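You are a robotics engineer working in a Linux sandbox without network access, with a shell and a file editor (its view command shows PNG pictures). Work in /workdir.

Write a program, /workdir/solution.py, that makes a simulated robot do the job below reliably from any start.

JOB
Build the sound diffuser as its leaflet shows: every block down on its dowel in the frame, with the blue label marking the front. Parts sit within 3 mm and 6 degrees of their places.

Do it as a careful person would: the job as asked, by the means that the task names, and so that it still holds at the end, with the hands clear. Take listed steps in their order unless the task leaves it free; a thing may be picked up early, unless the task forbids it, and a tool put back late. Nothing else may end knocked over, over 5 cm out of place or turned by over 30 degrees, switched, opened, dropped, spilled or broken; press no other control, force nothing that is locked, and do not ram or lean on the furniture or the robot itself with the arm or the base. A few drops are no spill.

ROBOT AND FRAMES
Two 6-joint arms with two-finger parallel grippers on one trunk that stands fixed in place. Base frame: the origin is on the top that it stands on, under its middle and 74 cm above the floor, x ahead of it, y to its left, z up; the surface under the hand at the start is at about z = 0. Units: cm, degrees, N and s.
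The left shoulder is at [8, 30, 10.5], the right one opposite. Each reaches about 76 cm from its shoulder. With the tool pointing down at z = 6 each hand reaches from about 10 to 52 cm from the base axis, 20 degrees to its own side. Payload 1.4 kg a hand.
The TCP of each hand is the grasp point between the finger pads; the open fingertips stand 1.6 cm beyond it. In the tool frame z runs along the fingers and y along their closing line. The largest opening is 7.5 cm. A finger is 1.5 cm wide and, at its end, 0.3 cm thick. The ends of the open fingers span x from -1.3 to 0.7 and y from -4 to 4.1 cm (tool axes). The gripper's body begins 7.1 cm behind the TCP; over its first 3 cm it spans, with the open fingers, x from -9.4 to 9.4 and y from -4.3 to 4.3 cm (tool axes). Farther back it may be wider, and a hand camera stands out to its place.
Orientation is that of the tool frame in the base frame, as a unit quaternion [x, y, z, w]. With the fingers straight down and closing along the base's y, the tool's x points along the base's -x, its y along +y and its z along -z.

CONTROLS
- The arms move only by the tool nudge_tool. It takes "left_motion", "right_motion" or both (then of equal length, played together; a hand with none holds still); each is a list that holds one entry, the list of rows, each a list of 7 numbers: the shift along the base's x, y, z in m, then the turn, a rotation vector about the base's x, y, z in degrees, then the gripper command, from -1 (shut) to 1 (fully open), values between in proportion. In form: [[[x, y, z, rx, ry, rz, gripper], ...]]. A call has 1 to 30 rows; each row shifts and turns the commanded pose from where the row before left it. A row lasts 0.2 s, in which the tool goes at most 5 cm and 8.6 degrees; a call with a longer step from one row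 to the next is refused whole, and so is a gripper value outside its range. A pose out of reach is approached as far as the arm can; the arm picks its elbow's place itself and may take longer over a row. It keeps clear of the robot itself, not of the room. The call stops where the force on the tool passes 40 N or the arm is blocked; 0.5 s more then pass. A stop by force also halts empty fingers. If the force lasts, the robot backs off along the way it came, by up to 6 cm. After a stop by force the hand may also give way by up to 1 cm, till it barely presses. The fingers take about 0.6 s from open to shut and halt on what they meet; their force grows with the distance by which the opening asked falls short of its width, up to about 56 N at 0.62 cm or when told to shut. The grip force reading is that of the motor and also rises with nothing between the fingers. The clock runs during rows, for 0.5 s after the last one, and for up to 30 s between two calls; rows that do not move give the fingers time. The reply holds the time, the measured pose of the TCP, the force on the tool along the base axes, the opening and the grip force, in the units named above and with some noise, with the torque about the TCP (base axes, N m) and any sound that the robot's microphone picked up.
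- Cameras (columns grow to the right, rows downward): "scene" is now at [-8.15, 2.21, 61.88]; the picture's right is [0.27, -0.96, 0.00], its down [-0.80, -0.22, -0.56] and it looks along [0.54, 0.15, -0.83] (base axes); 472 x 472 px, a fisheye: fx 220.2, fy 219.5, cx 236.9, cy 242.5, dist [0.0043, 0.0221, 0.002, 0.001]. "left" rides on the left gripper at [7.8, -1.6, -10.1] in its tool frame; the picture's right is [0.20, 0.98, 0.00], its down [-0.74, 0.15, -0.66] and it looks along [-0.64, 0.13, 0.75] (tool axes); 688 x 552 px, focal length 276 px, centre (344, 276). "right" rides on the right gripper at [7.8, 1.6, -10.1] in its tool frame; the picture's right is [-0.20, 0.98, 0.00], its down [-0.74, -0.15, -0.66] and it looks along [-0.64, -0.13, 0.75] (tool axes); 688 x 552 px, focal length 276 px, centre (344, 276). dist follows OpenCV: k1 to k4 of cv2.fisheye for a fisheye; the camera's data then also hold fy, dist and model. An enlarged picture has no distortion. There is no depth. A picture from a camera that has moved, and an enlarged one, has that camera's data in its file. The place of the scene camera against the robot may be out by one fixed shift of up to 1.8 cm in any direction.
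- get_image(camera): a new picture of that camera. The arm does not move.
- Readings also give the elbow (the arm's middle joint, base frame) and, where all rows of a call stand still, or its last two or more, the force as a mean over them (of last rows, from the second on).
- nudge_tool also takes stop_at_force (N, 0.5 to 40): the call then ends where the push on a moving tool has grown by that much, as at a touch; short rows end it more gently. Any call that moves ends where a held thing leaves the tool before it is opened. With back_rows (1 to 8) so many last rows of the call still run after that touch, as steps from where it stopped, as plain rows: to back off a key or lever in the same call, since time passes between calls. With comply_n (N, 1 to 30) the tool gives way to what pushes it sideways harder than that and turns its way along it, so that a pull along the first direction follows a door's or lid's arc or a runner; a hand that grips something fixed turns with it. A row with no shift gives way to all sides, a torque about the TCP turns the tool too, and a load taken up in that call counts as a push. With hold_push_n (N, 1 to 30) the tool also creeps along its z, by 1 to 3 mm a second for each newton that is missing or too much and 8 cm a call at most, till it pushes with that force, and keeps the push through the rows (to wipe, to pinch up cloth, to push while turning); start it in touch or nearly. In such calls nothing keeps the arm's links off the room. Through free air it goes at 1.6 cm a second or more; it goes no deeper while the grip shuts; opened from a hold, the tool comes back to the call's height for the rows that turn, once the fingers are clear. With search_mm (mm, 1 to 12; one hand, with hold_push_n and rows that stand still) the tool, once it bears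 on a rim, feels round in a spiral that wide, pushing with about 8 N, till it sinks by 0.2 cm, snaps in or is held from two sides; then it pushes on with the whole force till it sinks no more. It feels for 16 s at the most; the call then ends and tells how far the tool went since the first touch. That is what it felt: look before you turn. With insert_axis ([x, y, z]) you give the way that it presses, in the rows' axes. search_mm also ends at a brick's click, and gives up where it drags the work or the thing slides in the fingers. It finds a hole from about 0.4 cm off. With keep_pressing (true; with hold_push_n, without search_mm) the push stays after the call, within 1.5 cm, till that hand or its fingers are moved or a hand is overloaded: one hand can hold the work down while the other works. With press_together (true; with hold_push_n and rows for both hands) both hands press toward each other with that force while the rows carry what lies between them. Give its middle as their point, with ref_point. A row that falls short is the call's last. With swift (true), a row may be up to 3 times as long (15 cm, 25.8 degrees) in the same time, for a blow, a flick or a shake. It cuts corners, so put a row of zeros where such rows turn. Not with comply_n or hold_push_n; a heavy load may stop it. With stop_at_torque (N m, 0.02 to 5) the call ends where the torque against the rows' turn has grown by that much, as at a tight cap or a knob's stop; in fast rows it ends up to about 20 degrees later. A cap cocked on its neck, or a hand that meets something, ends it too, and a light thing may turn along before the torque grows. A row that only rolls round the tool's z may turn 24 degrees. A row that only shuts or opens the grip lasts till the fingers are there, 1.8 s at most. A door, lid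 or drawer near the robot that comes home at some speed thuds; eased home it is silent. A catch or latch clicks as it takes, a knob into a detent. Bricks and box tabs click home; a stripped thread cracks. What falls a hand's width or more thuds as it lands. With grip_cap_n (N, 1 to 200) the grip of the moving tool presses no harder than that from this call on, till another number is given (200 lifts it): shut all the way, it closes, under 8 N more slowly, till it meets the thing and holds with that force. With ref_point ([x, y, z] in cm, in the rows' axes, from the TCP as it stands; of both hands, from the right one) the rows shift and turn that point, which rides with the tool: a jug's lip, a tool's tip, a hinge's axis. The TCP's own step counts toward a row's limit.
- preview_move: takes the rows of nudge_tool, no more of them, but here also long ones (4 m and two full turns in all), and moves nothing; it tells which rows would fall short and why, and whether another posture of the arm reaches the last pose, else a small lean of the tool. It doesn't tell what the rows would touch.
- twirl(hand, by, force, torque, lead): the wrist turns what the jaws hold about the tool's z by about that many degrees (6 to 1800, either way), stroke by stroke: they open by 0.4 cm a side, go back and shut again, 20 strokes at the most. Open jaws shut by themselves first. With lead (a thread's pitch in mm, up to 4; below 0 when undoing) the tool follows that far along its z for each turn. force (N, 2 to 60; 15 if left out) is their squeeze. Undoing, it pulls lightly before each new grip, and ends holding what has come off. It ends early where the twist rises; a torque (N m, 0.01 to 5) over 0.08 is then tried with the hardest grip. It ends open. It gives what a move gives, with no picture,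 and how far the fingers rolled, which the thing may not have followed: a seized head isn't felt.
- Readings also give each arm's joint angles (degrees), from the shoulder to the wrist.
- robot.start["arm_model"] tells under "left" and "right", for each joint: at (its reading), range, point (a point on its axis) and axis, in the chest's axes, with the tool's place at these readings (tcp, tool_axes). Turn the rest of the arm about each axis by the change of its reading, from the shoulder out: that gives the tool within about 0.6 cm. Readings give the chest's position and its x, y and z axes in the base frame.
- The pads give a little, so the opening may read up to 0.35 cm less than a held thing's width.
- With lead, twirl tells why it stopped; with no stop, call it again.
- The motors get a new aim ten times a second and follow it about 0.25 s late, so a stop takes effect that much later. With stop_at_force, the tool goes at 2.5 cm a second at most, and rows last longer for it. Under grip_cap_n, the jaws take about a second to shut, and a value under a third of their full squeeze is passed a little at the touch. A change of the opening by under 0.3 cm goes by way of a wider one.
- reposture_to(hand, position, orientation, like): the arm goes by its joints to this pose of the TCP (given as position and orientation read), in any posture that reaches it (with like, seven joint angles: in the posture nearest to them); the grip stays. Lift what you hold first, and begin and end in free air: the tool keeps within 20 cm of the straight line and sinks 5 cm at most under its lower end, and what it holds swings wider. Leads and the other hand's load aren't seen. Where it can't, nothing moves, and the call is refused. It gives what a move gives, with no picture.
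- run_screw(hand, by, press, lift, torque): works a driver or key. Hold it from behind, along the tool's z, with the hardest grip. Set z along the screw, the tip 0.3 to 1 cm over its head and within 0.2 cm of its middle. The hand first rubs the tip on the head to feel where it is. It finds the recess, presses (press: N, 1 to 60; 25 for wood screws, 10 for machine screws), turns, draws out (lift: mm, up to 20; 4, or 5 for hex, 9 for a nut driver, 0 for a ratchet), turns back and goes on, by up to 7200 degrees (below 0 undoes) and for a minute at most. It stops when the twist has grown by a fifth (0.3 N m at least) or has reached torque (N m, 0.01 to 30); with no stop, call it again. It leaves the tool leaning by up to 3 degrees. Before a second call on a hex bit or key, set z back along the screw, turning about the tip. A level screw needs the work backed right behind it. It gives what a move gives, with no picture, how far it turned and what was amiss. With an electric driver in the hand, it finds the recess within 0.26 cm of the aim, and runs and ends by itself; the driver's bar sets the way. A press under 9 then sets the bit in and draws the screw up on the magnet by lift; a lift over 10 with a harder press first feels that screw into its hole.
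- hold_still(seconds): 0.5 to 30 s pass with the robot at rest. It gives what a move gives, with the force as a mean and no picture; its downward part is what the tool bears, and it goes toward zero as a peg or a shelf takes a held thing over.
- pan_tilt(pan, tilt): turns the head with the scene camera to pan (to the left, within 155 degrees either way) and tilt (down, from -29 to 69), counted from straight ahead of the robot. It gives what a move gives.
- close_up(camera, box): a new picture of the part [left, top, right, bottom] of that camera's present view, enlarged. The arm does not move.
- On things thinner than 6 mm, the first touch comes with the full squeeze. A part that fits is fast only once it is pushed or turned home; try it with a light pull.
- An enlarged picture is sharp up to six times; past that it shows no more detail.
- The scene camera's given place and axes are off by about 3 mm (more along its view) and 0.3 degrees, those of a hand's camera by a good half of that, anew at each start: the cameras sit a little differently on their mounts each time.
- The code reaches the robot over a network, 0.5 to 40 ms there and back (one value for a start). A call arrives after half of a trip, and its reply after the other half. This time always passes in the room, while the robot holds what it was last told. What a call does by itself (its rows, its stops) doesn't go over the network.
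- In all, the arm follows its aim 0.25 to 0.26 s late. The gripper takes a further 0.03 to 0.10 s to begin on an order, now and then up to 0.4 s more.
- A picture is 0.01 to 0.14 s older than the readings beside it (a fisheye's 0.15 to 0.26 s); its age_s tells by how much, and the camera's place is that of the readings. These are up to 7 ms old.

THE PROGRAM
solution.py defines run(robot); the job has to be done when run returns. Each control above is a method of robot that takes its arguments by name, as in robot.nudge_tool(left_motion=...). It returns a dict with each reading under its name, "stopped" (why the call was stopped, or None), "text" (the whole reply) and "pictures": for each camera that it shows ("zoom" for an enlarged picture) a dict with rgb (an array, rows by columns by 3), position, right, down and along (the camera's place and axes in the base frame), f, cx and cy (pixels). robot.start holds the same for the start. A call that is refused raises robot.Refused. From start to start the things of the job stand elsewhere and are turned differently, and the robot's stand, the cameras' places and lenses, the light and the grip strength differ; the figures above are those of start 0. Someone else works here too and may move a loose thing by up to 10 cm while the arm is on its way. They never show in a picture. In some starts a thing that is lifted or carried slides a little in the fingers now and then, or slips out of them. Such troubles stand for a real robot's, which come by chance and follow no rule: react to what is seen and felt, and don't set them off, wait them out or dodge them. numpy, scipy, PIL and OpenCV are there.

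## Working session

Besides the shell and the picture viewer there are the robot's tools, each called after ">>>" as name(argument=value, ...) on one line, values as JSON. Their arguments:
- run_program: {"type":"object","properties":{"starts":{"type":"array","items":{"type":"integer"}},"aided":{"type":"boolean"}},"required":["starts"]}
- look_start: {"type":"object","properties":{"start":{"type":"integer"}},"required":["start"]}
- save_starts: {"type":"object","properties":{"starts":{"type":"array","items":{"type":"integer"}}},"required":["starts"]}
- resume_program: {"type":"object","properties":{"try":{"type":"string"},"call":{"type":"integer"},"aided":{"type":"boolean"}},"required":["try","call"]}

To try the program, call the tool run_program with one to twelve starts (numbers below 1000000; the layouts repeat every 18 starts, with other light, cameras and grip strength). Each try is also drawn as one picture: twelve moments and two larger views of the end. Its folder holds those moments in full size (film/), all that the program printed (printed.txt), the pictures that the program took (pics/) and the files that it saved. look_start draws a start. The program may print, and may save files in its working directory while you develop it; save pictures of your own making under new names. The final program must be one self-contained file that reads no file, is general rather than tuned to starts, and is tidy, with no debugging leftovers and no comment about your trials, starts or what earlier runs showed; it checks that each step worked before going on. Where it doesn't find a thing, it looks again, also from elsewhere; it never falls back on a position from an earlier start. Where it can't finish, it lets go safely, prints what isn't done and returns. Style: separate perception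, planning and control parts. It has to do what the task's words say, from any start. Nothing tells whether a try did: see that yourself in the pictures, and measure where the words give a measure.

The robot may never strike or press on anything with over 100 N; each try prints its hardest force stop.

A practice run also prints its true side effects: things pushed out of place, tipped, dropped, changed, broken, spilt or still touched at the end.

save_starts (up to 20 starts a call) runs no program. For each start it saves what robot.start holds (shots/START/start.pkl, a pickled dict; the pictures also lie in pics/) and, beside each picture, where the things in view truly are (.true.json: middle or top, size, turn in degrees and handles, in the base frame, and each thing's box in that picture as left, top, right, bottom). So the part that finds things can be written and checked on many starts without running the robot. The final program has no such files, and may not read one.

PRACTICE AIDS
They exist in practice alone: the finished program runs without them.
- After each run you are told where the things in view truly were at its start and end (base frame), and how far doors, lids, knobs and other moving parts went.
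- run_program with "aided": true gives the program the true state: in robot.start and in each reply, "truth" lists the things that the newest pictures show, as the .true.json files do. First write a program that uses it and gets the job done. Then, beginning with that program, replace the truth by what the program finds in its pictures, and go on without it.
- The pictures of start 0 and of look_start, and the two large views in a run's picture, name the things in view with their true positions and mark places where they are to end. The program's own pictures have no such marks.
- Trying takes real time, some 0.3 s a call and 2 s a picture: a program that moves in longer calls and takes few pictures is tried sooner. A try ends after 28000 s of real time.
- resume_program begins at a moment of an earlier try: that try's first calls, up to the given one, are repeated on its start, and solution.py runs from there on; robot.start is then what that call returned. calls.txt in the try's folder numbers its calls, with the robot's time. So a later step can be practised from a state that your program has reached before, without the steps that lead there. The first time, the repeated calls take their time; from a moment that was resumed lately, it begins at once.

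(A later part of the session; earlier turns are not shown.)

```bash
cd /workdir; cat src/f_ctl.py src/g_hand.py
```

```text
# ======================================================================================
# Control
# ======================================================================================

class Setback(Exception):
    """A step did not work out; the table has to be looked at anew."""


class Head:
    """The scene camera. It sees sharply only through enlarged pictures, which are stitched together."""

    def __init__(self, robot):
        self.robot, self.lens = robot, robot.start["pictures"]["scene"]
        self.pose, self.correction, self.gain = camera_pose(self.lens), np.eye(4), None

    def face(self, pan, tilt=55.0):
        self.robot.pan_tilt(pan=float(pan), tilt=tilt)
        self.robot.hold_still(seconds=0.5)
        self.correction = np.eye(4)

    def enlarge(self, low, high):
        lens = self.lens
        window = np.array(list(itertools.product(*np.linspace(low, high, 5).T)))
        matrix = np.array([[lens["f"], 0, lens["cx"]], [0, lens.get("fy", lens["f"]), lens["cy"]], [0, 0, 1]])
        pixels = cv2.fisheye.distortPoints(window[None], matrix, np.array(lens["dist"]))[0]
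        pixels = np.clip(pixels, 0, lens["rgb"].shape[1::-1])
        box = [int(v) for v in np.r_[np.floor(pixels.min(axis=0)), np.ceil(pixels.max(axis=0))]]
        return self.robot.close_up(camera="scene", box=box)["pictures"]["zoom"]

    def look(self, points=None, tile=0.62):
        """A view that holds these points, or else all of the table before the robot."""
        low, high = np.array([-1.23, -0.61]), np.array([1.23, 0.61])
        if points is not None:
            local = apply(inverse(self.pose), points)
            flat = np.clip(local[:, :2] / local[:, 2:], -1.3, 1.3)
            low, high = flat.min(axis=0) - 0.02, flat.max(axis=0) + 0.02
        counts = np.ceil((high - low) / tile).astype(int)
        size = (high - low) / counts
        picture = stitch([self.enlarge(low + size * index - 0.01, low + size * index + size + 0.01)
                          for index in np.ndindex(*counts)])
        if points is None:
            self.gain = colour_gain(picture["rgb"])
        self.pose = self.correction @ camera_pose(picture)
        return View(picture, self.pose, self.gain)

    def level(self, view, frame):
        """Corrects the camera's place so that the frame lies flat on the table; returns the frame's pose."""
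        level = flat_pose(*frame[:2, 3], 0, yaw_of(frame))
        self.correction = level @ inverse(frame) @ self.correction
        self.pose = view.pose = level @ inverse(frame) @ view.pose
        return level



class Arm:
    """Moves one arm and reads its camera. Poses are true ones, as far as the arm's model knows."""
    ROW = np.array([2.6, 6.5])      # the longest shift and turn of one row
    MAX_ROWS = 30

    def __init__(self, robot, model):
        self.robot, self.model, self.hand = robot, model, model.hand
        self.picture = robot.start["pictures"][self.hand]
        self.gain = colour_gain(self.picture["rgb"])
        self.note(robot.start)
        self.command, self.grip = self.reading, FULL_OPENING

    def note(self, reply):
        self.reading, self.opening = self.model.read(reply), reply[self.hand + "_opening"]
        self.force = np.array(reply.get(self.hand + "_mean force", reply[self.hand + "_wrist_force"]))
        self.joints = np.array(reply[self.hand + "_joint angles"])[Kinematics.JOINTS]

    @property
    def tool(self):
        return self.model.true_pose(self.reading)

    def play(self, commands, **options):
        """Runs one row for each commanded pose. Returns why the robot stopped, or None."""
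        for first in range(0, len(commands), self.MAX_ROWS):
            poses = [self.command] + commands[first:first + self.MAX_ROWS]
            rows = [np.r_[difference(b, a) / [100, 100, 100, 1, 1, 1], 2 * self.grip / FULL_OPENING - 1].tolist()
                    for a, b in zip(poses, poses[1:])]
            reply = self.robot.nudge_tool(**{self.hand + "_motion": [rows]}, **options)
            self.note(reply)
            stopped = reply["stopped"] or next((text for key, text in reply.items() if "out of reach" in key), None)
            self.command = self.reading if stopped else poses[-1]
            if stopped:
                return stopped
        return None

    def glide(self, commands, pace=1.0, rest=2, **options):
        """Goes smoothly through commanded poses, then rests for some rows."""
        poses = [self.command] + list(commands)
        steps = np.array([difference(b, a) for a, b in zip(poses, poses[1:])])
        marks = np.r_[0, np.cumsum((np.linalg.norm(steps.reshape(-1, 2, 3), axis=2) / self.ROW).max(axis=1) + 1e-6)]
        count = int(marks[-1] / pace) + (4 if marks[-1] > pace else 1)
        speed = np.minimum(1, (np.minimum(np.arange(count), np.arange(count)[::-1]) + 1) / 3)
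        rows = []
        for place in np.interp(marks[-1] * np.cumsum(speed) / speed.sum(), marks, np.arange(len(marks))):
            index = min(int(place), len(steps) - 1)
            rows.append(moved(poses[index], *np.split((place - index) * steps[index], 2)))
        return self.play(rows + [poses[-1]] * rest, **options)

    def follow(self, tools, pace=1.0, rest=2, **options):
        stopped = self.glide([self.model.reading_for(tool) for tool in tools], pace, rest, **options)
        if stopped:
            raise Setback(f"the {self.hand} arm was stopped: {stopped}")

    def shift(self, shift, spin=(0, 0, 0), pace=0.3, rest=2):
        """Moves the commanded pose on from where it is."""
        return self.glide([moved(self.command, shift, spin)], pace, rest)

    def settle_at(self, tool, tolerance=0.15):
        """Makes up for the distance by which the soft joints rest off their command."""
        for _ in range(3):
            error = difference(tool, self.tool)
            if length(error[:3]) < tolerance and length(error[3:]) < 1.0:
                return
            self.shift(np.clip(0.8 * error[:3], -0.6, 0.6), np.clip(0.6 * error[3:], -2, 2))

    def set_fingers(self, opening, rows=3):
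        self.grip = opening
        self.play([self.command] * rows)

    def look(self, point=None, zoom=2.0):
        """A view from the hand, enlarged around a point if one is given, with the gripper masked out."""
        if point is None:
            picture = self.robot.get_image(camera=self.hand)["pictures"][self.hand]
        else:
            whole = View(self.picture, self.model.camera(self.reading), self.gain)
            half = whole.size / zoom / 2
            middle = np.clip(whole.project(point), half, whole.size - half)
            box = [int(v) for v in np.r_[middle - half, middle + half]]
            picture = self.robot.close_up(camera=self.hand, box=box)["pictures"]["zoom"]
        self.reading = camera_pose(picture) @ inverse(self.model.mount)
        view = View(picture, self.model.camera(self.reading), self.gain)
        tool = self.tool
        for corners in (finger_corners(self.opening, -1), finger_corners(self.opening, 1), GRIPPER_BODY.corners()):
            view.paint(view.usable, apply(tool, corners), 0, grow=round(view.f / 70))
        return view


class Hand(Arm):
    """What one arm does with blocks, guided by its camera."""
    AIM_ERROR = np.array([0.5, 0.5, 0.3, 0.7, 0.7, 3])      # of a block as the head has placed it
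    GRIP_ERROR = np.array([0.1, 0.08, 0.1, 0.3, 0.3, 0.4])  # of a held block, in the tool's axes
    SLIDE = np.array([0.6, 0.1, 0.6, 0.7, 8, 0.7])          # how a held block may slide
    CONTACT_FORCE = 6.0
    PROBES = 0.14 * np.array([[0, 0], [0, 0], *SQUARE_CORNERS, *(2 * SIDES[:, :2]), *(2 * SQUARE_CORNERS)])

    def __init__(self, robot, model, planner):
        super().__init__(robot, model)
        self.planner, self.world = planner, planner.world
        self.load = None        # the block between the fingers, in the tool's axes
        self.source = None      # where that block was taken from
        self.sightings = 0      # how often it has been measured as it now sits
        self.frame = None       # the frame as this hand's camera last saw it

    @property
    def held(self):
        return replace(self.load, pose=self.tool @ self.load.pose)

    def check_grip(self):
        if self.load and abs(self.opening - WIDTH) > 0.5:
            self.load = None
            raise Setback("the block is not between the fingers")

    def travel(self, goal, rest=2):
        space, opening = self.planner.space(self.model), max(self.opening, self.grip)
        path = space.path(self.tool, goal, opening, self.load and self.load.box)
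        if path is None:
            raise Setback(f"the {self.hand} arm has no free way")
        try:
            self.follow(path + [goal], rest=rest)
        finally:
            self.check_grip()

    def park(self):
        if np.abs(self.joints - self.model.parked).max() > 5:
            self.travel(self.model.tool(self.model.parked), rest=1)
            if not alike(self.command, self.reading, 1.5, 4):
                self.command = self.reading

    def withdraw(self):
        """Rises from where a step went wrong, till the hand and its block are above the things close by."""
        if not self.load:
            self.set_fingers(min(max(self.opening + 1, RELEASE_OPENING), FULL_OPENING))
        lowest = min(apply(self.tool, FINGER_TIP)[2], *(self.held.box.corners()[:, 2] if self.load else [np.inf]))
        tops = [box.corners()[:, 2].max() for box in self.world.boxes() if box.distance(self.tool[:3, 3]) < 9]
        rise = max(tops + [0]) + 1.5 - lowest
        while rise > 0 and self.model.margin(raised(self.tool, rise)) < 1:
            rise -= 0.5
        if rise > 0:
            self.shift([0, 0, rise])

    def calibrate(self):
        """Learns the arm's errors from views of the frame. Returns how many of them showed it."""
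        self.grip, count = OPENINGS[0], 0
        for tool in self.planner.frame_viewpoints(self.model):
            self.travel(tool)
            view = self.look()
            spread = np.array([1, 1, 0.6, 2.5, 2.5, 2.5]) * (0.6 if count else 1)
            fit = fit_pose(view, frame_shape(self.world.seated), self.world.frame, spread, self.world.loose_boxes(),
                           pivot=pose(position=view.eye))
            dev('cal', self.hand, round(fit.support, 2), difference(self.world.frame @ inverse(fit.pose) @ view.pose, view.pose))  # DEV
            if fit.support > 0.6:
                self.model.learn(self.reading, self.world.frame @ inverse(fit.pose) @ view.pose)
                count += 1
        return count

    # ---- taking, putting down and pushing ----

    def aim_at(self, block, tool, opening):
        """Goes above a pose by a block, and returns the block as the hand's camera sees it."""
        self.grip = opening
        self.travel(self.planner.space(self.model).lifted(tool, tool[2, 3] + APPROACH))
        view, others = self.look(block.middle, 1.5), self.world.boxes(block)
        seen, quality = judge_block(view, block, self.AIM_ERROR if block.on_table else 1.3 * ANYHOW, others)
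        dev('aim', round(quality, 2), difference(seen.pose, block.pose))  # DEV
        if quality < 0.5:
            self.world.remove(block)
            raise Setback("the block is not where it was")
        checked = check_ends(view, seen, others)
        if not alike(checked.pose, block.pose, 1.5, 12):
            self.world.remove(block)
            self.world.loose.append(checked.settled() if block.on_table else checked)
            raise Setback("the block lies otherwise than it seemed")
        return checked

    def reach_down(self, tool):
        self.follow([raised(tool, RISE)], pace=0.5, rest=0)
        self.follow([tool], pace=0.2, stop_at_force=18)
        self.settle_at(tool)

    def take(self, move):
        block = self.aim_at(move.block, move.block.pose @ move.grasp, move.opening)
        self.reach_down(block.pose @ move.grasp)
        seen, quality = judge_block(self.look(block.middle), block, 0.4 * self.AIM_ERROR, self.world.boxes(move.block))
        dev('at', round(quality, 2), difference(seen.pose, block.pose), difference(seen.pose @ move.grasp, self.tool))  # DEV
        if quality > 0.55:
            block = seen
            self.settle_at(block.pose @ move.grasp)
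        self.set_fingers(0.0)
        self.world.remove(move.block)
        self.source, self.sightings = move.block.middle, 0
        self.load = replace(block, pose=as_gripped(inverse(self.tool) @ block.pose))
        dev('closed', self.opening)  # DEV
        self.check_grip()
        self.shift([0, 0, RISE + 0.4], pace=0.3, rest=0)
        self.check_grip()

    def sink(self, depth, step=0.28):
        """Goes down by this much, unless the hand meets something and then rests on it. Returns whether it did."""
        count = max(1, round(depth / step))
        free, lag = np.clip(self.force[2], 0, 4), self.reading[2, 3] - self.command[2, 3]
        for _ in range(count):
            stopped = self.shift([0, 0, -depth / count], pace=0.15, rest=0)
            self.check_grip()
            dev('    sink', self.force, difference(self.command, self.reading)[:3])  # DEV
            if stopped or self.force[2] > free + self.CONTACT_FORCE:
                self.shift([0, 0, max(0, self.reading[2, 3] - self.command[2, 3] - lag)], rest=1)
                return True
        return False

    def release(self, opening, rise=RISE):
        self.set_fingers(opening)
        self.load = None
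        self.shift([0, 0, rise + 0.4], pace=0.3, rest=0)

    def put_down(self, target):
        """Sets the held block on the table."""
        self.travel(raised(target @ inverse(self.load.pose), RISE))
        self.watch_load(self.look(self.held.middle), self.world.boxes(), search=True)
        self.follow([raised(target @ inverse(self.load.pose), 1.0)], pace=0.2)
        if not self.sink(2.5):
            raise Setback("the block did not meet the table")
        self.world.loose.append(replace(self.load, pose=target).settled())
        self.release(OPENINGS[0])

    def push(self, push):
        seen = self.aim_at(push.block, push.start, 0.0)
        start, end = (moved(tool, seen.middle - push.block.middle) for tool in (push.start, push.end))
        self.reach_down(start)
        self.world.remove(push.block)
        self.world.loose.append(replace(seen, pose=push.target))
        self.follow([end], pace=0.15, rest=0, stop_at_force=18)
        back = moved(end, 0.25 * (start - end)[:3, 3])
        self.follow([back, raised(back, RISE)], pace=0.3, rest=0)

    # ---- into the frame ----

    def watch_load(self, view, others, search):
        """Refines where the block is between the fingers, and notes a slide. Returns whether it was made out."""
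        shape, pivot = block_shape(self.load.kind), self.tool @ flat_pose(*PAD)
        fit = slid = fit_pose(view, shape, self.held.pose, self.GRIP_ERROR, others, pivot, search=False)
        for angle in (0, 15, -15, 30, -30, 45, -45):
            if slid.support < 0.7 or (search and not angle):
                guess = pivot @ pose(turn([0, angle, 0])) @ inverse(pivot) @ self.held.pose
                slid = max(slid, fit_pose(view, shape, guess, self.SLIDE, others, pivot), key=lambda f: f.support)
        dev('  held', round(fit.support, 2), difference(inverse(self.tool) @ fit.pose, self.load.pose), *((round(slid.support, 2), difference(inverse(self.tool) @ slid.pose, self.load.pose)) if slid is not fit else ()))  # DEV
        if slid.support > max(fit.support + 0.1, 0.55) and not alike(slid.pose, fit.pose, 0.2, 2):
            fit, self.sightings = slid, 0
            dev(' SLID', round(slid.support, 2), difference(inverse(self.tool) @ slid.pose, self.load.pose))  # DEV
        if fit.support < 0.4:
            return False
        self.sightings += 1
        change = difference(inverse(self.tool) @ fit.pose, self.load.pose) / min(self.sightings, 4)
        self.load = replace(self.load, pose=moved(self.load.pose, change[:3], change[3:]))
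        return True

    def watch_cell(self, cell, first=False):
        """Measures the held block and the frame in one picture."""
        place = apply(self.frame, [*cell_centre(cell), self.foot(cell)[2, 3]])
        view = self.look() if first else self.look((place + self.held.middle) / 2, 1.8)
        as_seen = replace(self.world, frame=self.frame)
        if not self.watch_load(view, as_seen.boxes(), first) and first:
            raise Setback("the held block can't be made out")
        spread = np.array([0.15, 0.15, 0.1, 0.3, 0.3, 0.4]) * (2.5 if first else 1)
        fit = fit_pose(view, frame_shape(self.world.seated), self.frame, spread,
                       self.world.loose_boxes() + [self.held.box], pose(position=place), first)
        dev('  frame', round(fit.support, 2), fit.count, difference(fit.pose, self.frame))  # DEV
        if fit.support > 0.4:
            self.frame = fit.pose
        elif first:
            raise Setback("the frame is not where it was")
        dev('  FOOT', difference(self.foot(cell), np.eye(4)), self.force)  # DEV

    def foot(self, cell):
        """Pose of the held block's underside over the middle of a cell, in the frame's axes."""
        foot = inverse(self.frame @ flat_pose(*cell_centre(cell))) @ self.held.pose
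        return foot @ flat_pose(0, 0, -HEIGHTS[self.load.kind] / 2, -90 * round(yaw_of(foot) / 90))

    def steer(self, cell, offset, height):
        """Brings the block's underside to a place over the cell, always from above, since the joints have friction."""
        foot = self.frame @ flat_pose(*cell_centre(cell)) @ self.foot(cell)
        error = difference(self.frame @ flat_pose(*(cell_centre(cell) + offset), height), foot)
        spin = error[3:] if length(error[3:]) > 0.9 else np.zeros(3)
        lever = self.tool[:3, 3] - foot[:3, 3]
        goal = moved(self.command, error[:3] + turn(spin) @ lever - lever, spin)
        detour = [raised(self.command, error[2] + 0.4), raised(goal, 0.7)] if error[2] > -0.25 else []
        stopped = self.glide(detour + [goal], pace=0.15)
        self.check_grip()
        if stopped or length(self.force) > 25:
            raise Setback("the block has caught on something")
        self.watch_cell(cell)

    def line_up(self, cell, offset, height, tolerance, steps):
        """Steers the block's underside, look by look, to just above an edge."""
        for left in range(steps)[::-1]:
            above = self.foot(cell)[2, 3] - height
            self.steer(cell, offset, height + (0.55 * above if left and above > 1.1 else 0.3))
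            foot = self.foot(cell)
            if foot[2, 3] < height + 0.6 and length(foot[:2, 3] - offset) < tolerance:
                return

    def lower_into(self, cell):
        """Takes the block down past one edge after the other, and feels around whenever it lands on one."""
        edges = edges_around(self.world, cell)
        stops = [height + 0.9 for height, _ in edges[1:]] + [FLOOR - 1.2]
        for number, ((height, offset), stop) in enumerate(zip(edges, stops)):
            for probe in self.PROBES:
                self.line_up(cell, offset + probe, height, *((0.17, 2) if number else (0.08, 5)))
                landed = self.sink(self.foot(cell)[2, 3] - stop)
                if not landed:
                    break
                self.watch_cell(cell)
                if self.foot(cell)[2, 3] < FLOOR + 0.45:
                    return
                dev(' STUCK at', height, offset + probe)  # DEV
            else:
                break
        raise Setback("the block does not go down onto its dowel")

    def insert(self, move):
        """Sets the held block on the dowel of its cell."""
        cell, self.frame = move.cell, self.world.frame
        self.travel(raised(move.target @ inverse(self.load.pose), hover_rise(self.world, cell)))
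        self.watch_cell(cell, first=True)
        tool = move.target @ inverse(self.load.pose)
        if not alike(tool, move.target @ move.grasp, 0.5, 4):
            if self.planner.fitting_cost(self.planner.space(self.model), tool, cell) is None:
                raise Setback("the block has slid too far in the fingers")
        self.lower_into(cell)
        self.release(RELEASE_OPENING)
        self.world.fill(cell)
```

```bash
cd /workdir; sed -n 1,330p src/d_see.py
```

```text
# ======================================================================================
# Perception
# ======================================================================================

TABLE_COLOUR = np.array([84.0, 96.0, 82.0])
EDGE_DIRECTIONS = 12
HOLE_CONTRAST = 0.02


def camera_pose(picture):
    axes = np.array([picture["right"], picture["down"], picture["along"]]).T
    return pose(Rotation.from_matrix(axes).as_matrix(), picture["position"])


def colour_gain(rgb):
    """Factors that take a camera's colour cast and brightness out, judged by the green table top."""
    pixels = cv2.blur(rgb, (5, 5)).reshape(-1, 3).astype(float)
    green = (pixels[:, 1] > 35) & (pixels[:, 1] ** 2 > 1.2 * pixels[:, 0] * pixels[:, 2])
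    green &= (pixels[:, 1] > 0.98 * pixels[:, 0]) & (pixels[:, 1] > 0.98 * pixels[:, 2])
    return TABLE_COLOUR / np.median(pixels[green], axis=0) if green.sum() > 500 else np.ones(3)


def stitch(pictures):
    """One picture out of enlarged ones that were taken from the same place."""
    f = float(np.mean([p["f"] for p in pictures]))
    low = np.min([np.array([-p["cx"], -p["cy"]]) / p["f"] for p in pictures], axis=0)
    high = np.max([(np.array(p["rgb"].shape[1::-1]) - [p["cx"], p["cy"]]) / p["f"] for p in pictures], axis=0)
    size, centre, total = tuple(int(v) for v in (high - low) * f), -low * f, 0
    for p in pictures:
        rows, columns = (np.minimum(np.arange(n), np.arange(n)[::-1]) for n in p["rgb"].shape[:2])
        weight = np.minimum.outer(rows, columns)[..., None].astype(np.float32) ** 2
        scale = f / p["f"]
        warp = np.c_[scale * np.eye(2), centre - 0.5 - scale * (np.array([p["cx"], p["cy"]]) - 0.5)]
        total = total + cv2.warpAffine(np.dstack([p["rgb"] * weight, weight]), warp, size)
    rgb = np.rint(total[..., :3] / (total[..., 3:] + 1e-6)).astype(np.uint8)
    return {**pictures[0], "f": f, "cx": centre[0], "cy": centre[1], "rgb": rgb, "covered": total[..., 3] > 4}


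class View:
    """A pinhole picture with its camera, its edges and its colours."""

    def __init__(self, picture, where, gain):
        self.rgb, self.pose, self.gain = picture["rgb"], where, gain
        self.f, self.centre = picture["f"], np.array([picture["cx"], picture["cy"]]) - 0.5
        self.size = np.array(self.rgb.shape[1::-1])
        self.usable = np.zeros(self.rgb.shape[:2], np.uint8)
        self.usable[3:-3, 3:-3] = 1
        self.usable &= picture.get("covered", True)

    @property
    def eye(self):
        return self.pose[:3, 3]

    def reduced(self, factor):
        """The same view with fewer pixels."""
        if factor > 0.8:
            return self
        rgb, usable = (cv2.resize(image, None, fx=factor, fy=factor, interpolation=cv2.INTER_AREA)
                       for image in (self.rgb, self.usable))
        cx, cy = factor * (self.centre + 0.5)
        return View({"rgb": rgb, "f": factor * self.f, "cx": cx, "cy": cy, "covered": usable}, self.pose, self.gain)

    def project(self, points):
        local = (points - self.eye) @ self.pose[:3, :3]
        return local[..., :2] / np.maximum(local[..., 2:], 0.3) * self.f + self.centre

    def rays(self, pixels):
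        flat = (np.asarray(pixels, float) - self.centre) / self.f
        return np.concatenate([flat, np.ones_like(flat[..., :1])], axis=-1) @ self.pose[:3, :3].T

    def on_plane(self, pixels, height):
        rays = self.rays(pixels)
        return self.eye + rays * (height - self.eye[2]) / np.minimum(rays[..., 2:], -0.05)

    def lookup(self, image, pixels, layer=None):
        index = np.clip(np.rint(pixels), 0, self.size - 1).astype(int)
        return image[index[..., 1], index[..., 0]] if layer is None else image[layer, index[..., 1], index[..., 0]]

    def paint(self, image, corners, value, grow=0):
        """Fills the outline of a convex body."""
        outline = cv2.convexHull(np.rint(np.clip(self.project(corners), -2e4, 2e4)).astype(np.int32))
        cv2.fillConvexPoly(image, outline, value)
        if grow:
            cv2.polylines(image, [outline], True, value, 2 * grow)

    def from_above(self, image, grid, height):
        """The image sampled at a grid of x, y positions on a level plane."""
        pixels = self.project(np.dstack([grid, np.full(grid.shape[:2], height)]))
        return cv2.remap(image.astype(np.float32), pixels.astype(np.float32), None, cv2.INTER_LINEAR)

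    def sees(self, points, blockers=(), grow=0.1):
        visible = self.lookup(self.usable, self.project(points)) > 0
        for box in blockers:
            visible[visible] = ~box.hides(self.eye, points[visible], grow)
        return visible

    @cached_property
    def gradients(self):
        """Colour gradients along x and y, and the contrast that counts as clear at each pixel."""
        smooth = cv2.GaussianBlur(self.rgb.astype(np.float32), (0, 0), 0.9)
        clear = 0.35 * np.sqrt(cv2.blur(smooth.max(axis=2), (7, 7)) + 10)
        return cv2.Sobel(smooth, -1, 1, 0) / 8, cv2.Sobel(smooth, -1, 0, 1) / 8, clear

    @cached_property
    def edge_layers(self):
        """For each direction of a line, how clearly such a line passes near each pixel."""
        gx, gy, clear = self.gradients
        xx, xy, yy = (gx * gx).sum(axis=2), (gx * gy).sum(axis=2), (gy * gy).sum(axis=2)
        layers = []
        for angle in np.arange(EDGE_DIRECTIONS) * np.pi / EDGE_DIRECTIONS:
            c, s = float(np.cos(angle)), float(np.sin(angle))
            along = np.abs(c * c * xx + 2 * c * s * xy + s * s * yy)
            contrast = np.maximum(np.sqrt(np.abs(xx + yy - along)) - 2.5 * np.sqrt(along) - 1, 0)
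            layers.append(cv2.GaussianBlur(contrast / (contrast + clear), (0, 0), 1.3))
        return np.array(layers)

    def edges_across(self, pixels, normals, reach, stretch):
        """Offsets and weights of the edges that cross each pixel's normal, judged over a stretch of them."""
        steps = np.arange(-reach - 1, reach + 2)
        line = pixels[:, None] + normals[:, None] * steps[:, None]
        side, count = (normals[:, ::-1] * [1.8, -1.8])[:, None], int(np.clip(stretch / 2.5, 1, 5))
        gx, gy, clear = (np.mean([cv2.remap(image, (line + k * side).astype(np.float32), None, cv2.INTER_CUBIC,
                                            borderMode=cv2.BORDER_REPLICATE) for k in range(-count, count + 1)], axis=0)
                         for image in self.gradients)
        nx, ny = normals.T[:, :, None, None]
        across, along = np.linalg.norm(gx * nx + gy * ny, axis=2), np.linalg.norm(gy * nx - gx * ny, axis=2)
        before, here, after = across[:, :-2], across[:, 1:-1], across[:, 2:]
        contrast = np.maximum(here - 2 * along[:, 1:-1] - 0.5 / count ** 0.5, 0) * ((here > before) & (here >= after))
        fraction = 0.5 * (before - after) / np.minimum(before - 2 * here + after, -1e-6)
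        return steps[1:-1] + np.clip(fraction, -0.5, 0.5), contrast / (contrast + clear[:, 1:-1] / count ** 0.5)

    @cached_property
    def colours(self):
        """The colour class of each pixel."""
        smooth = cv2.GaussianBlur(self.rgb.astype(np.float32), (0, 0), 1.2) * self.gain.astype(np.float32)
        red, green, blue = cv2.split(smooth + 3)
        warm, yellow = np.log(red / green), np.log(green / blue)
        return np.select([(yellow < -0.2) & (warm < -0.1) & (blue > 45),
                          (warm > 0.4) & (yellow > 0.7 * warm),
                          (warm > 0.4) | ((warm > 0.28) & (yellow < 0.5 * warm)),
                          (warm > 0.07) & (yellow > 0.22) & (red > 50),
                          (warm < -0.055) & (yellow > 0.03) & (green > 33),
                          green < 100,
                          yellow < 0.22], [BLUE, ORANGE, RED, CREAM, GREEN, BLACK, WHITE], OTHER).astype(np.uint8)


@dataclass
class Fit:
    pose: np.ndarray
    support: float      # share of the visible edge points that lie on an edge of the picture
    count: int          # number of visible edge points


def align_edges(offsets, weights, jacobian, spread, state, search):
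    """The change of pose that brings most edge points onto edges, and how well each then lies."""
    starts, widths = [np.zeros(6)], (1.6, 1.2, 1.0, 0.8, 0.8)
    if search:
        reach = offsets.shape[1] // 2
        near = cv2.GaussianBlur(cv2.dilate(weights.astype(np.float32), np.ones((1, 3))), (9, 1), 1.5)
        some = np.arange(0, len(jacobian), 1 + len(jacobian) // 300)
        random = np.random.default_rng(0)
        trials = random.normal(size=(3000, 6)) * spread * random.uniform(0.4, 1.3, (3000, 1)) - state
        index = np.clip(np.rint(trials @ jacobian[some].T).astype(int) + reach, 0, 2 * reach)
        starts += list(trials[np.argsort(-near[some, index].sum(axis=1))[:8]])
        widths = (3, 3, 2.5, 2, 2, 1.5, 1.5, 1.2)
    strongest = np.argsort(-weights, axis=1)[:, :8]
    offsets, weights = np.take_along_axis(offsets, strongest, 1), np.take_along_axis(weights, strongest, 1)
    results = []
    for change in starts:
        for width in widths:
            match = weights * np.exp(-0.5 * ((offsets - (jacobian @ change)[:, None]) / width) ** 2)
            total = match.sum(axis=1)
            trust = total / (total + 0.15) / (2 * width ** 2)
            target = (match * offsets).sum(axis=1) / (total + 1e-9)
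            change = np.linalg.solve(jacobian.T @ (jacobian * trust[:, None]) + np.diag(spread ** -2.0),
                                     jacobian.T @ (trust * target) - state / spread ** 2)
        results.append((change, match.max(axis=1)))
    return max(results, key=lambda r: r[1].sum() - 0.5 * np.sum(((state + r[0]) / spread) ** 2))


def fit_pose(view, shape, guess, spread, blockers=(), pivot=None, search=True):
    """Fits a shape's edges to a picture. Spread is the guess's error along and about the pivot's axes."""
    spread, state = np.asarray(spread, float), np.zeros(6)
    pivot = pose(position=guess[:3, 3]) if pivot is None else pivot
    relative = inverse(pivot) @ guess

    def placed(values):
        return pivot @ pose(turn(values[3:]), values[:3]) @ relative

    for wide in (True, False, False) if search else (False, False):
        where = placed(state)
        points, visible = shape.seen_from(apply(inverse(where), view.eye))
        visible[visible] = view.sees(apply(where, points[visible]), blockers)
        points = points[visible]
        if len(points) < 12:
            return Fit(guess, 0.0, 0)
        pixels = view.project(apply(where, points))
        along = view.project(apply(where, points + EDGE_SPACING * shape.tangents[visible])) - pixels
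        normals = unit(along)[:, ::-1] * [-1, 1]
        jacobian = np.array([((view.project(apply(placed(state + step), points)) - pixels) * normals).sum(axis=1)
                             for step in 1e-3 * np.eye(6)]).T * 1e3
        reach = int(np.clip(3 * np.median(np.linalg.norm(jacobian * spread, axis=1)), 5, 90)) if wide else 5
        edges = view.edges_across(pixels, normals, reach, np.median(np.linalg.norm(along, axis=1)))
        change, match = align_edges(*edges, jacobian, spread, state, wide)
        state = state + change
    return Fit(placed(state), float(np.mean(match > 0.22)), len(points))


def colour_share(view, block, blockers=()):
    """How much of the block's visible surface has its colour, and how much of its near side is visible."""
    points, normals = face_points(np.linspace(-0.8, 0.8, 5))
    points = apply(block.pose, points * block.box.half)
    area = np.prod(block.box.half) / (np.abs(normals) @ block.box.half)
    weight = area * np.maximum((unit(view.eye - points) * (normals @ block.pose[:3, :3].T)).sum(axis=1), 0)
    visible = weight * view.sees(points, blockers)
    right = view.lookup(view.colours, view.project(points)) == block.kind
    return float((visible * right).sum() / (visible.sum() + 1e-9)), float(visible.sum() / weight.sum())


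# ---- the frame and the leaflet -------------------------------------------------------

GRID_STEP, GRID_CORNER = 0.5, np.array([-10.0, -90.0])
GRID = GRID_CORNER + GRID_STEP * np.dstack(np.meshgrid(np.arange(200), np.arange(380)))


def find_frame(view, world):
    """The frame's pose: a rectangle of pale wood with a blue label on one long side, and its blocks so far."""
    patch = GRID_STEP * np.dstack(np.meshgrid(np.arange(-36, 37), np.arange(-36, 37)))
    kinds = {cell: world.pattern[cell] for cell in world.seated}
    wood = view.from_above(np.isin(view.colours, (CREAM, BLUE, *kinds.values())), GRID, RIM)
    label = view.from_above(view.colours == BLUE, GRID, RIM)
    tops = {kind: view.from_above(view.colours == kind, GRID, FLOOR + HEIGHTS[kind]) for kind in set(kinds.values())}
    guesses = []
    for yaw in range(0, 360, 4):
        local = patch @ turn([0, 0, yaw])[:2, :2]
        beyond = (np.abs(local) - OUTER).max(axis=2)
        inside, around = beyond < 0, (beyond > 0.3) & (beyond < 2.5)
        front = (np.abs(local - LABEL[:2]) < [LABEL_HALF, 1.2]).all(axis=2)
        score = cv2.filter2D(wood, -1, inside / inside.sum() - around / around.sum())
        score += cv2.filter2D(label, -1, 0.5 * front / front.sum())
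        for kind, top in tops.items():
            cells = sum((np.abs(local - cell_centre(cell)) < 1.5).all(axis=2) for cell in kinds if kinds[cell] == kind)
            score += cv2.filter2D(top, -1, 0.5 * cells / cells.sum())
        _, best, _, (column, row) = cv2.minMaxLoc(score)
        guesses.append((best, flat_pose(*GRID[row, column], 0, yaw)))
    guess = max(guesses, key=lambda g: g[0])[1]
    fit = max((fit_pose(view, frame_shape(world.seated), guess @ flat_pose(0, 0, 0, yaw), [0.7, 0.7, 0.5, 0.2, 0.2, 3])
               for yaw in ((0, 180) if world.seated else (0,))), key=lambda f: f.support + label_share(view, f.pose))
    return fit.pose if fit.support > 0.5 and (world.seated or label_share(view, fit.pose) > 0.15) else None


def label_share(view, frame):
    points = apply(frame, LABEL + np.linspace([-3, 0, 0], [3, 0, 0], 25))
    return np.mean(view.lookup(view.colours, view.project(points)) == BLUE)


def panel_shape(scale):
    """The lines of the leaflet's drawing from above."""
    half = PITCH * np.array([COLUMNS, ROWS]) / 2
    lines = [([x, -half[1], 0], [x, half[1], 0]) for x in np.linspace(-half[0], half[0], COLUMNS + 1)]
    lines += [([-half[0], y, 0], [half[0], y, 0]) for y in np.linspace(-half[1], half[1], ROWS + 1)]
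    edges = [(*(scale * np.array(line)), np.zeros((2, 3))) for line in lines]
    return Shape.of(edges + ring_edges(scale * OUTER * SQUARE_CORNERS, 0), [])


def guess_panels(view, scale):
    """Poses at which a drawing of this scale would show its wooden border on the paper, the likeliest first."""
    ring = np.vstack([np.linspace(a, b, 9)[1:-1] for a, b in zip(SQUARE_CORNERS, np.roll(SQUARE_CORNERS, 1, axis=0))])
    flat = [ring * (OUTER + INNER) / 2, ring * (OUTER + 0.7), np.array([cell_centre(cell) for cell in CELLS])]
    dark = np.isin(view.colours, (ORANGE, RED, BLACK))
    blue = cv2.blur(view.rgb[..., 2], (3, 3)).astype(np.float32)
    stride = max(2, round(view.f / 250))
    mixed = np.minimum(*(cv2.blur(mask.astype(np.float32), (25 * stride, 25 * stride))
                         for mask in (view.colours == RED, view.colours == CREAM)))
    rays = unit(view.rays(np.argwhere(mixed[::stride, ::stride] > 0.08)[:, ::-1] * stride))
    guesses = []
    for heading, distance in itertools.product(range(-32, 33, 8), scale * np.geomspace(110, 200, 11)):
        rotation = turn([0, 0, heading - 90]) @ turn([62, 0, 0])
        centres = view.eye + distance * np.vstack([rays, view.pose[:3, 2]])
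        border, paper, cells = (view.project(centres[:, None] + scale * points @ rotation[:, :2].T) for points in flat)
        framed = (view.lookup(blue, paper) > 1.4 * view.lookup(blue, border)) & ~view.lookup(dark, border)
        score = framed.mean(axis=1) + np.minimum(view.lookup(dark, cells).mean(axis=1), 0.7)
        guesses.append((score.max(), pose(rotation, centres[score.argmax()])))
    return [guess for _, guess in sorted(guesses, key=lambda g: -g[0])]


def find_leaflet(view):
    """The leaflet, found by its drawing from above and by where the paper meets the table; else None."""
    scale = 0.5
    fit = max((fit_pose(view, panel_shape(scale), guess, [0.3, 0.3, 2, 4, 4, 1.5],
                        pivot=pose(axes_along(guess[:3, 3] - view.eye), guess[:3, 3]))
               for guess in guess_panels(view, scale)[:8]), key=lambda f: f.support)
    if fit.support < 0.6:
        return None
    xs, ys = np.arange(-45, 45, 0.2), np.arange(-12, 0, 0.1)
    grid = np.dstack([*np.meshgrid(xs, ys), np.zeros((len(ys), len(xs)))])
    sheet = view.lookup(cv2.blur(view.rgb, (3, 3)), view.project(apply(fit.pose, grid)))
    beside = np.abs(np.abs(grid[..., 0]) - scale * OUTER[0] - 0.4) < 0.2
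    paper = (sheet > 0.75 * np.median(sheet[beside & (grid[..., 1] > -4)], axis=0)).all(axis=2).astype(np.uint8)
    _, labels = cv2.connectedComponents(cv2.morphologyEx(paper, cv2.MORPH_CLOSE, np.ones((5, 75))))
    paper = labels == np.bincount(labels[beside & (paper > 0)], minlength=1).argmax()
    columns = np.flatnonzero(paper[ys > -5].mean(axis=0) > 0.3)
    runs = np.split(columns, np.flatnonzero(np.diff(columns) > 30) + 1)
    columns = min(runs, key=lambda run: np.abs(xs[run]).min())
    left, right, foot = xs[columns[0]], xs[columns[-1]], np.median(ys[paper.argmax(axis=0)[columns]])
    middle = apply(fit.pose, [(left + right) / 2, foot, 0])
    factor = (view.eye[2] - 0.3) / (view.eye[2] - middle[2])
    rotation = fit.pose[:3, :3]
    box = Box(pose(rotation, view.eye + factor * (middle - view.eye)) @ flat_pose(0, 14, -5),
              np.array([factor * (right - left) / 2 + 1, 16, 5]))
    return Leaflet(pose(rotation, view.eye + factor * (fit.pose[:3, 3] - view.eye)), factor * scale, box)


def read_leaflet(view, leaflet, blockers):
    """The kind of block drawn in each cell that is in view, and whether the label is drawn at the bottom."""
    fit = fit_pose(view, panel_shape(leaflet.scale), leaflet.panel, [0.7, 0.7, 0.7, 2, 2, 2], blockers)
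    if fit.support < 0.6:
        return {}
    patch = np.array([[*point, 0] for point in itertools.product(np.linspace(-1, 1, 7), repeat=2)])
    smooth = cv2.blur(view.rgb, (3, 3))

    def colours(middle, half):
        points = apply(fit.pose, leaflet.scale * (np.r_[middle, 0] + patch * np.r_[half, 0]))
        return view.lookup(smooth, view.project(points[view.sees(points, blockers, grow=0.3)])) * view.gain + 3

    reading = {}
    wood = np.median(np.vstack([colours([side * (OUTER[0] + INNER[0]) / 2, 0], [0.2, 7]) for side in (-1, 1)]), axis=0)
    for cell in CELLS:
        samples = colours(cell_centre(cell), [1.3, 1.3])
```

```bash
cd /workdir; sed -n 331,650p src/d_see.py
```

```text
        if len(samples) >= 10:
            red, green, blue = np.median(samples, axis=0)
            if red / green > 1.17 * wood[0] / wood[1]:
                reading[cell] = ORANGE if np.log(green / blue) > 0.7 * np.log(red / green) else RED
            else:
                reading[cell] = CREAM if green > 0.75 * wood[1] else BLACK
    for side in (1, -1):
        samples = colours(side * LABEL[:2], [LABEL_HALF - 0.3, 0.3])
        if np.sum(samples[:, 2] > 1.15 * samples[:, 0]) >= 5:
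            reading["label below"] = side > 0
    return reading


def pattern_from(reading):
    """The kind of block for each cell of the frame, once the reading is whole and fits the kit; else None."""
    kinds = [reading.get(cell) for cell in CELLS]
    if "label below" not in reading or any(kinds.count(kind) != len(CELLS) // len(KINDS) for kind in KINDS):
        return None
    return dict(zip(CELLS, kinds if reading["label below"] else kinds[::-1]))


class Room:
    """Distances from the table's edges, where the walls are, and from the other things that lie on it."""
    CLUTTER_HEIGHT = 3.0

    def __init__(self, view, bases, known):
        green = cv2.morphologyEx((view.colours == GREEN).astype(np.uint8), cv2.MORPH_OPEN, np.ones((7, 7)))
        plan = (view.from_above(green, GRID, 0.0) > 0.5).astype(np.uint8)
        _, labels, stats, _ = cv2.connectedComponentsWithStats(plan)
        table = np.zeros_like(plan)
        around_arms = ((bases[:, None, :2] + [22, 12] * SQUARE_CORNERS - GRID_CORNER) / GRID_STEP).astype(np.int32)
        top = np.vstack([np.argwhere(plan & (stats[labels, 4] > 150))[:, ::-1].astype(np.int32), *around_arms])
        cv2.fillConvexPoly(table, cv2.convexHull(top), 1)
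        strange = view.usable & (view.colours != GREEN)
        for box in known:
            view.paint(strange, box.corners(), 0, grow=6)
        strange = cv2.morphologyEx(strange, cv2.MORPH_OPEN, np.ones((9, 9)))
        free = (view.from_above(strange, GRID, 1.0) < 0.5).astype(np.uint8) | (1 - table)
        self.to_edge, self.to_clutter = (GRID_STEP * cv2.distanceTransform(image, cv2.DIST_L2, 5)
                                         for image in (table, free))

    def distances(self, points):
        index = np.rint((points[..., :2] - GRID_CORNER) / GRID_STEP).astype(int)
        column, row = np.moveaxis(np.clip(index, 0, np.array(GRID.shape[1::-1]) - 1), -1, 0)
        above = np.maximum(points[..., 2] - self.CLUTTER_HEIGHT, 0)
        return self.to_edge[row, column], np.hypot(self.to_clutter[row, column], above)


def hiding_places(view, world):
    """Places where the view shows neither bare table nor a known thing, so that a block may be there."""
    points = np.c_[GRID[::4, ::4].reshape(-1, 2), np.full(GRID[::4, ::4, 0].size, 2.0)]
    bare = view.sees(points) & (view.lookup(view.colours, view.project(points)) == GREEN)
    points = points[~bare & world.in_work_area(points) & (points[:, 0] > 9)]
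    return points[np.min([box.distance(points) for box in world.boxes()], axis=0) > 1.8]


# ---- loose blocks --------------------------------------------------------------------

ON_TABLE = np.array([0.25, 0.25, 0.05, 0.1, 0.1, 5])     # error of a guess at a block that rests flat on the table
ANYHOW = np.array([0.4, 0.4, 0.4, 5, 5, 5])              # and at one that may rest in any way


class Backdrop:
    """How the known things appear in a view, so that a search can heed what they hide and what they explain."""

    def __init__(self, view, world):
        self.view = view
        self.depth = np.full(view.usable.shape, np.inf, np.float32)
        self.kinds, faces = np.full_like(view.usable, OTHER), np.zeros_like(view.usable)
        kinds = [OTHER] * len(frame_boxes()) + [world.pattern[cell] for cell in world.seated]
        for number, (box, kind) in enumerate(zip(world.boxes(), kinds + [block.kind for block in world.loose])):
            covered = np.zeros_like(faces)
            view.paint(covered, box.corners(), 1)
            pixels = np.argwhere(covered)
            depth, axis = box.entry(view.eye, unit(view.rays(pixels[:, ::-1])))
            nearer = depth < self.depth[tuple(pixels.T)]
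            where = tuple(pixels[nearer].T)
            self.depth[where], self.kinds[where], faces[where] = depth[nearer], kind, 1 + 3 * number + axis[nearer]
        self.novelty = np.where(cv2.morphologyEx(faces, cv2.MORPH_GRADIENT, np.ones((5, 5))) > 0, 0.35, 1.0)

    def unexplained(self, kind, width):
        """Pixels amid patches of a block's colour that no known block accounts for."""
        known = cv2.dilate((self.kinds == kind).astype(np.uint8), np.ones((3, 3)))
        patches = ((self.view.colours == kind) & (self.view.usable > known)).astype(np.float32)
        return np.argwhere(cv2.blur(patches, (width, width)) > 0.2)[:, ::-1]

    def shows(self, points, pixels):
        distance = np.linalg.norm(points - self.view.eye, axis=-1)
        return self.view.lookup(self.view.usable, pixels) * (distance < self.view.lookup(self.depth, pixels) + 0.5)

    def score(self, kind, rotations, centres):
        """How well a block matches the edges and colours in each of these poses."""
        view, half, axes = self.view, block_box(kind, None).half, rotations.transpose(0, 2, 1)
        points, normals = face_points((-0.6, 0.6))
        towards = (unit(view.eye - centres)[:, None] @ rotations)[:, 0]
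        points = centres[:, None] + (points * half) @ axes
        pixels = view.project(points)
        weight = np.maximum(towards @ normals.T, 0)
        shown = weight * self.shows(points, pixels)
        colour = (shown * (view.lookup(view.colours, pixels) == kind)).sum(axis=1) / (shown + 0.1 * weight).sum(axis=1)
        likely = colour > 0.45
        ends = (centres[likely, None] + (CORNER_SIGNS * half) @ axes[likely])[:, BOX_EDGES]
        points = ends[:, :, :1] + (ends[:, :, 1:] - ends[:, :, :1]) * np.array([0.15, 0.38, 0.62, 0.85])[:, None]
        pixels = view.project(points)
        run = pixels[:, :, -1] - pixels[:, :, 0]
        layer = np.rint(np.arctan2(run[..., 1], run[..., 0]) * EDGE_DIRECTIONS / np.pi).astype(int) % EDGE_DIRECTIONS
        facing = (towards[likely, None] * CORNER_SIGNS[BOX_EDGES].mean(axis=1)).max(axis=2) > 0
        shown = facing[..., None] * self.shows(points, pixels)
        edges = shown * view.lookup(view.edge_layers, pixels, layer[..., None]) * view.lookup(self.novelty, pixels)
        scores = np.zeros(len(centres))
        scores[likely] = colour[likely] * edges.sum(axis=(1, 2)) / (shown.sum(axis=(1, 2)) + 4)
        return scores


def distinct_guesses(scores, rotations, centres, count, distance):
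    chosen = []
    for index in np.argsort(-scores)[:3000]:
        if scores[index] < 0.08 or len(chosen) == count:
            break
        if not chosen or np.linalg.norm(centres[chosen] - centres[index], axis=1).min() > distance:
            chosen.append(index)
    return [pose(rotations[index], centres[index]) for index in chosen]


def guess_standing(backdrop, world, kind):
    """The likeliest poses of further blocks of one kind that stand on the table."""
    view = backdrop.view
    stride = max(2, round(view.f / view.eye[2] / 3.5))
    pixels = backdrop.unexplained(kind, 9 * stride)
    pixels = pixels[(pixels % stride == 0).all(axis=1)]
    places = np.vstack([view.on_plane(pixels, part * HEIGHTS[kind]) * [1, 1, 0.5 / part] for part in (0.5, 1)])
    places = places[np.unique(np.rint(places / 0.3), axis=0, return_index=True)[1]]
    places = places[world.in_work_area(places)]
    rotations = [np.tile(turn([0, 0, yaw]), (len(places), 1, 1)) for yaw in range(0, 90, 9)]
    scores = np.concatenate([backdrop.score(kind, part, places) for part in rotations])
    return distinct_guesses(scores, np.concatenate(rotations), np.tile(places, (len(rotations), 1)),
                            2 * world.missing(kind) + 3, 1.2)


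def random_attitudes(random, count):
    """Attitudes of a fallen block: mostly with a face or an edge level."""
    pitch = np.choose(random.integers(4, size=count), [0, 90, *np.degrees(np.arccos(random.random((2, count))))])
    roll = random.uniform(-45, 45, count) * (random.random(count) < 0.4)
    return Rotation.from_euler("ZYZ", np.c_[random.uniform(0, 360, count), pitch, roll], degrees=True).as_matrix()


def guess_fallen(backdrops, world, kind, random):
    """The likeliest poses of a block that lies in any way: random poses, bred from a coarse view to a fine one."""
    view, half = backdrops[0].view, block_box(kind, None).half
    pixels = backdrops[0].unexplained(kind, 9)
    places = view.on_plane(pixels, 2.0)
    pixels = pixels[world.in_work_area(places) & (world.room.distances(view.on_plane(pixels, 1.0))[1] > 1)]
    if not len(pixels):
        return []
    count = int(np.clip(100 * len(pixels), 40000, 160000))
    rotations, pixels = random_attitudes(random, count), random.choice(pixels, count) + random.random((count, 2)) - 0.5
    highest = max(box.corners()[:, 2].max() for box in world.assembly()) + 0.3
    heights = np.abs(rotations[:, 2]) @ half + np.maximum(random.uniform(-0.4, 1, count), 0) * highest
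    centres = view.on_plane(pixels, heights[:, None])
    scores = np.concatenate([backdrops[0].score(kind, rotations[first:first + 10000], centres[first:first + 10000])
                             for first in range(0, count, 10000)])
    best = np.argsort(-scores)[:160]
    rotations, centres = rotations[best], centres[best]
    for backdrop, step in zip([backdrops[0]] * 2 + [backdrops[1]] * 4, (1.0, 0.7, 0.7, 0.5, 0.35, 0.25)):
        changes = step * random.normal(size=(50, 6)) * [0.3, 0.3, 0.3, 6, 6, 6] * (np.arange(50) > 0)[:, None]
        rotations = (Rotation.from_rotvec(changes[:, 3:], degrees=True).as_matrix() @ rotations[:, None])
        centres = centres[:, None] + changes[:, :3]
        scores = backdrop.score(kind, rotations.reshape(-1, 3, 3), centres.reshape(-1, 3)).reshape(len(best), -1)
        fittest = np.arange(len(best)), scores.argmax(axis=1)
        rotations, centres, scores = rotations[fittest], centres[fittest], scores[fittest]
    return distinct_guesses(scores, rotations, centres, 16, 0.7)


def judge_block(view, guess, spread, blockers):
    """The block fitted near a guess, and how well the picture bears it out (0 to 1)."""
    fit = fit_pose(view, block_shape(guess.kind), guess.pose, spread, blockers)
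    block = replace(guess, pose=fit.pose)
    colour, _ = colour_share(view, block, blockers)
    return block, fit.support * min(1.0, colour / 0.85) * fit.count / (fit.count + 8)


def is_stable(block, supports):
    """Whether the block's middle lies over the places where it touches the table and the other things."""
    points = block.box.surface(13)
    gaps = np.min([points[:, 2]] + [box.distance(points) for box in supports], axis=0)
    contacts = points[gaps < 0.4, :2].astype(np.float32)
    return len(contacts) > 0 and cv2.pointPolygonTest(cv2.convexHull(contacts), tuple(block.middle[:2]), True) > -0.1


def brought_to_rest(view, block, world):
    """The block shifted along the line of sight till it rests on what is under it; None if it can't."""
    supports, ray = world.boxes() + world.dowels() + [world.leaflet.box], block.middle - view.eye
    for part in sorted(np.linspace(-0.07, 0.07, 57), key=abs):
        shifted = replace(block, pose=pose(block.pose[:3, :3], block.middle + part * ray))
        gap = shifted.box.gap(supports)
        if -0.2 < min(gap, shifted.box.corners()[:, 2].min()) < 0.05:
            if shifted.on_table or gap > 0.6:
                return shifted.settled()
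            if is_stable(shifted, supports):
                return shifted
    return None


def add_blocks(world, found, needed):
    for block, quality in sorted(found, key=lambda f: -f[1]):
        if quality > needed and world.missing(block.kind) > 0 and block.box.gap(world.boxes()) > -0.4 and all(
                length(block.middle - box.pose[:3, 3]) > 2 for box in world.boxes()[len(frame_boxes()):]):
            world.loose.append(block if block.pose[2, 2] > 0 else block.reversed())
            world.loose[-1].q = quality  # DEV


def find_standing_blocks(view, world):
    """Adds the blocks that the world lacks and that stand on the table, the clearest first."""
    for needed in (0.72, 0.65, 0.6):
        lacking = [kind for kind in KINDS if world.missing(kind) > 0]
        if not lacking:
            return
        backdrop = Backdrop(view, world)
        add_blocks(world, [judge_block(view, Block(kind, guess), ON_TABLE, world.boxes())
                           for kind in lacking for guess in guess_standing(backdrop, world, kind)], needed)


def find_fallen_blocks(view, world, random):
    """Adds the blocks that the world lacks, however they have come to rest."""
    while True:
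        count, found = len(world.loose), []
        lacking = [kind for kind in KINDS if world.missing(kind) > 0]
        if not lacking:
            return
        backdrops = [Backdrop(view.reduced(density * view.eye[2] / view.f), world) for density in (5.5, 11)]
        for kind in lacking:
            for guess in guess_standing(backdrops[1], world, kind):
                block, quality = judge_block(view, Block(kind, guess, False), ON_TABLE, world.boxes())
                found.append((block, quality + 0.05))
            for guess in guess_fallen(backdrops, world, kind, random):
                block, quality = judge_block(view, Block(kind, guess, False), ANYHOW, world.boxes())
                block = brought_to_rest(view, block, world) if quality > 0.45 else None
                if block:
                    spread = ON_TABLE if block.on_table else ANYHOW * [0.2, 0.2, 0.2, 0.5, 0.5, 0.5]
                    block, quality = judge_block(view, block, spread, world.boxes())
                    quality += 0.05 * block.on_table
                    found.append((block, quality - 0.25 * (1 - colour_share(view, block, world.boxes())[1])))
        dev('fallen', [(b.kind, b.middle.round(1).tolist(), round(lean_of(b.pose)), round(q, 2)) for b, q in sorted(found, key=lambda f: -f[1])[:4]])  # DEV
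        add_blocks(world, sorted(found, key=lambda f: -f[1]), max([0.6] + [q - 0.1 for _, q in found]))
        if len(world.loose) == count:
            return


def track_frame(view, world):
    """Follows the frame to where it now is. Returns whether it was found."""
    fit = fit_pose(view, frame_shape(world.seated), world.frame, [0.3, 0.3, 0.01, 0.02, 0.02, 1.5], world.loose_boxes())
    frame = fit.pose if fit.support > 0.55 else find_frame(view, world)
    if frame is not None:
        dev('frame', round(fit.support, 2), difference(frame, world.frame)[[0, 1, 5]])  # DEV
        world.frame = flat_pose(*frame[:2, 3], 0, yaw_of(frame))
    return frame is not None


def is_seated(view, world, cell):
    """Whether the view shows the cell's block down in its place; None if too little of that place is in view."""
    kind = world.pattern[cell]
    block = Block(kind, world.frame @ seat(cell, kind))
    others = world.boxes(block)
    top = apply(block.pose, [[x, y, HEIGHTS[kind] / 2] for x in (-1.6, 0, 1.6) for y in (-1.6, 0, 1.6)])
    if view.sees(top, others).mean() < 0.7:
        return None
    seen, quality = judge_block(view, block, [0.04, 0.04, 0.5, 0.2, 0.2, 3], others)
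    dev('seat', cell, round(quality, 2), difference(seen.pose, block.pose)[[2, 5]]) if cell in world.seated and (quality < .55 or not alike(seen.pose, block.pose, 0.2, 3)) or cell not in world.seated and quality > .3 else 0  # DEV
    return quality > (0.4 if cell in world.seated else 0.65) and alike(seen.pose, block.pose, 0.35, 5.5)


def track_blocks(view, world):
    """Forgets the blocks that are no longer where they were, and follows those that have shifted a little."""
    for block in list(world.loose):
        others = world.boxes(block)
        if colour_share(view, block, others)[1] > 0.35:
            seen, quality = judge_block(view, block, ON_TABLE if block.on_table else 0.5 * ANYHOW, others)
            if quality < 0.42:
                dev('lost', block.kind, block.middle, round(quality, 2))  # DEV
                world.loose.remove(block)
            elif block.on_table and quality > 0.6 and not alike(seen.pose, block.pose, 0.25, 5):
                block.pose = seen.pose


def hole_contrast(view, block, end, blockers):
    """How clearly one end (1 or -1) of a block shows a round hole; None if that end is not well in view."""
    face = block.pose @ flat_pose(0, 0, end * HEIGHTS[block.kind] / 2)
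    steps = np.linspace(-1.3, 1.3, 53)
    grid = np.dstack([*np.meshgrid(steps, steps), np.zeros((53, 53))])
    points = apply(face, grid)
    if end * unit(view.eye - face[:3, 3]) @ face[:3, 2] < 0.4 or not view.sees(points[12:41:4, 12:41:4], blockers).all():
        return None
    patch = np.log(cv2.GaussianBlur(view.lookup(cv2.blur(view.rgb, (3, 3)), view.project(points)).sum(axis=2) + 10.0,
                                    (0, 0), 1.2))
    gy, gx = np.gradient(patch - cv2.GaussianBlur(patch, (0, 0), 4))
    angles = np.radians(np.arange(0, 360, 15))
    circles = np.array(list(itertools.product(range(22, 31), range(22, 31), range(8, 12))))
    x, y = (np.rint(circles[:, [axis]] + circles[:, [2]] * part(angles)).astype(int)
            for axis, part in enumerate((np.cos, np.sin)))
    across = gx[y, x] * np.cos(angles) + gy[y, x] * np.sin(angles)
    along = np.abs(gy[y, x] * np.cos(angles) - gx[y, x] * np.sin(angles))
    return float(np.max(np.percentile(across - along, 40, axis=1)))


def check_ends(view, block, blockers):
    """The block with its hole at the end where the view shows it to be."""
    top, bottom = (hole_contrast(view, block, end, blockers) for end in (1, -1))
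    dev('hole', block.kind, top and round(100 * top, 1), bottom and round(100 * bottom, 1))  # DEV
    if top is not None:
        return replace(block.reversed() if top > HOLE_CONTRAST else block, ends_known=True)
    if bottom is not None and not block.ends_known:
        return replace(block if bottom > HOLE_CONTRAST else block.reversed(), ends_known=True)
    return block
```

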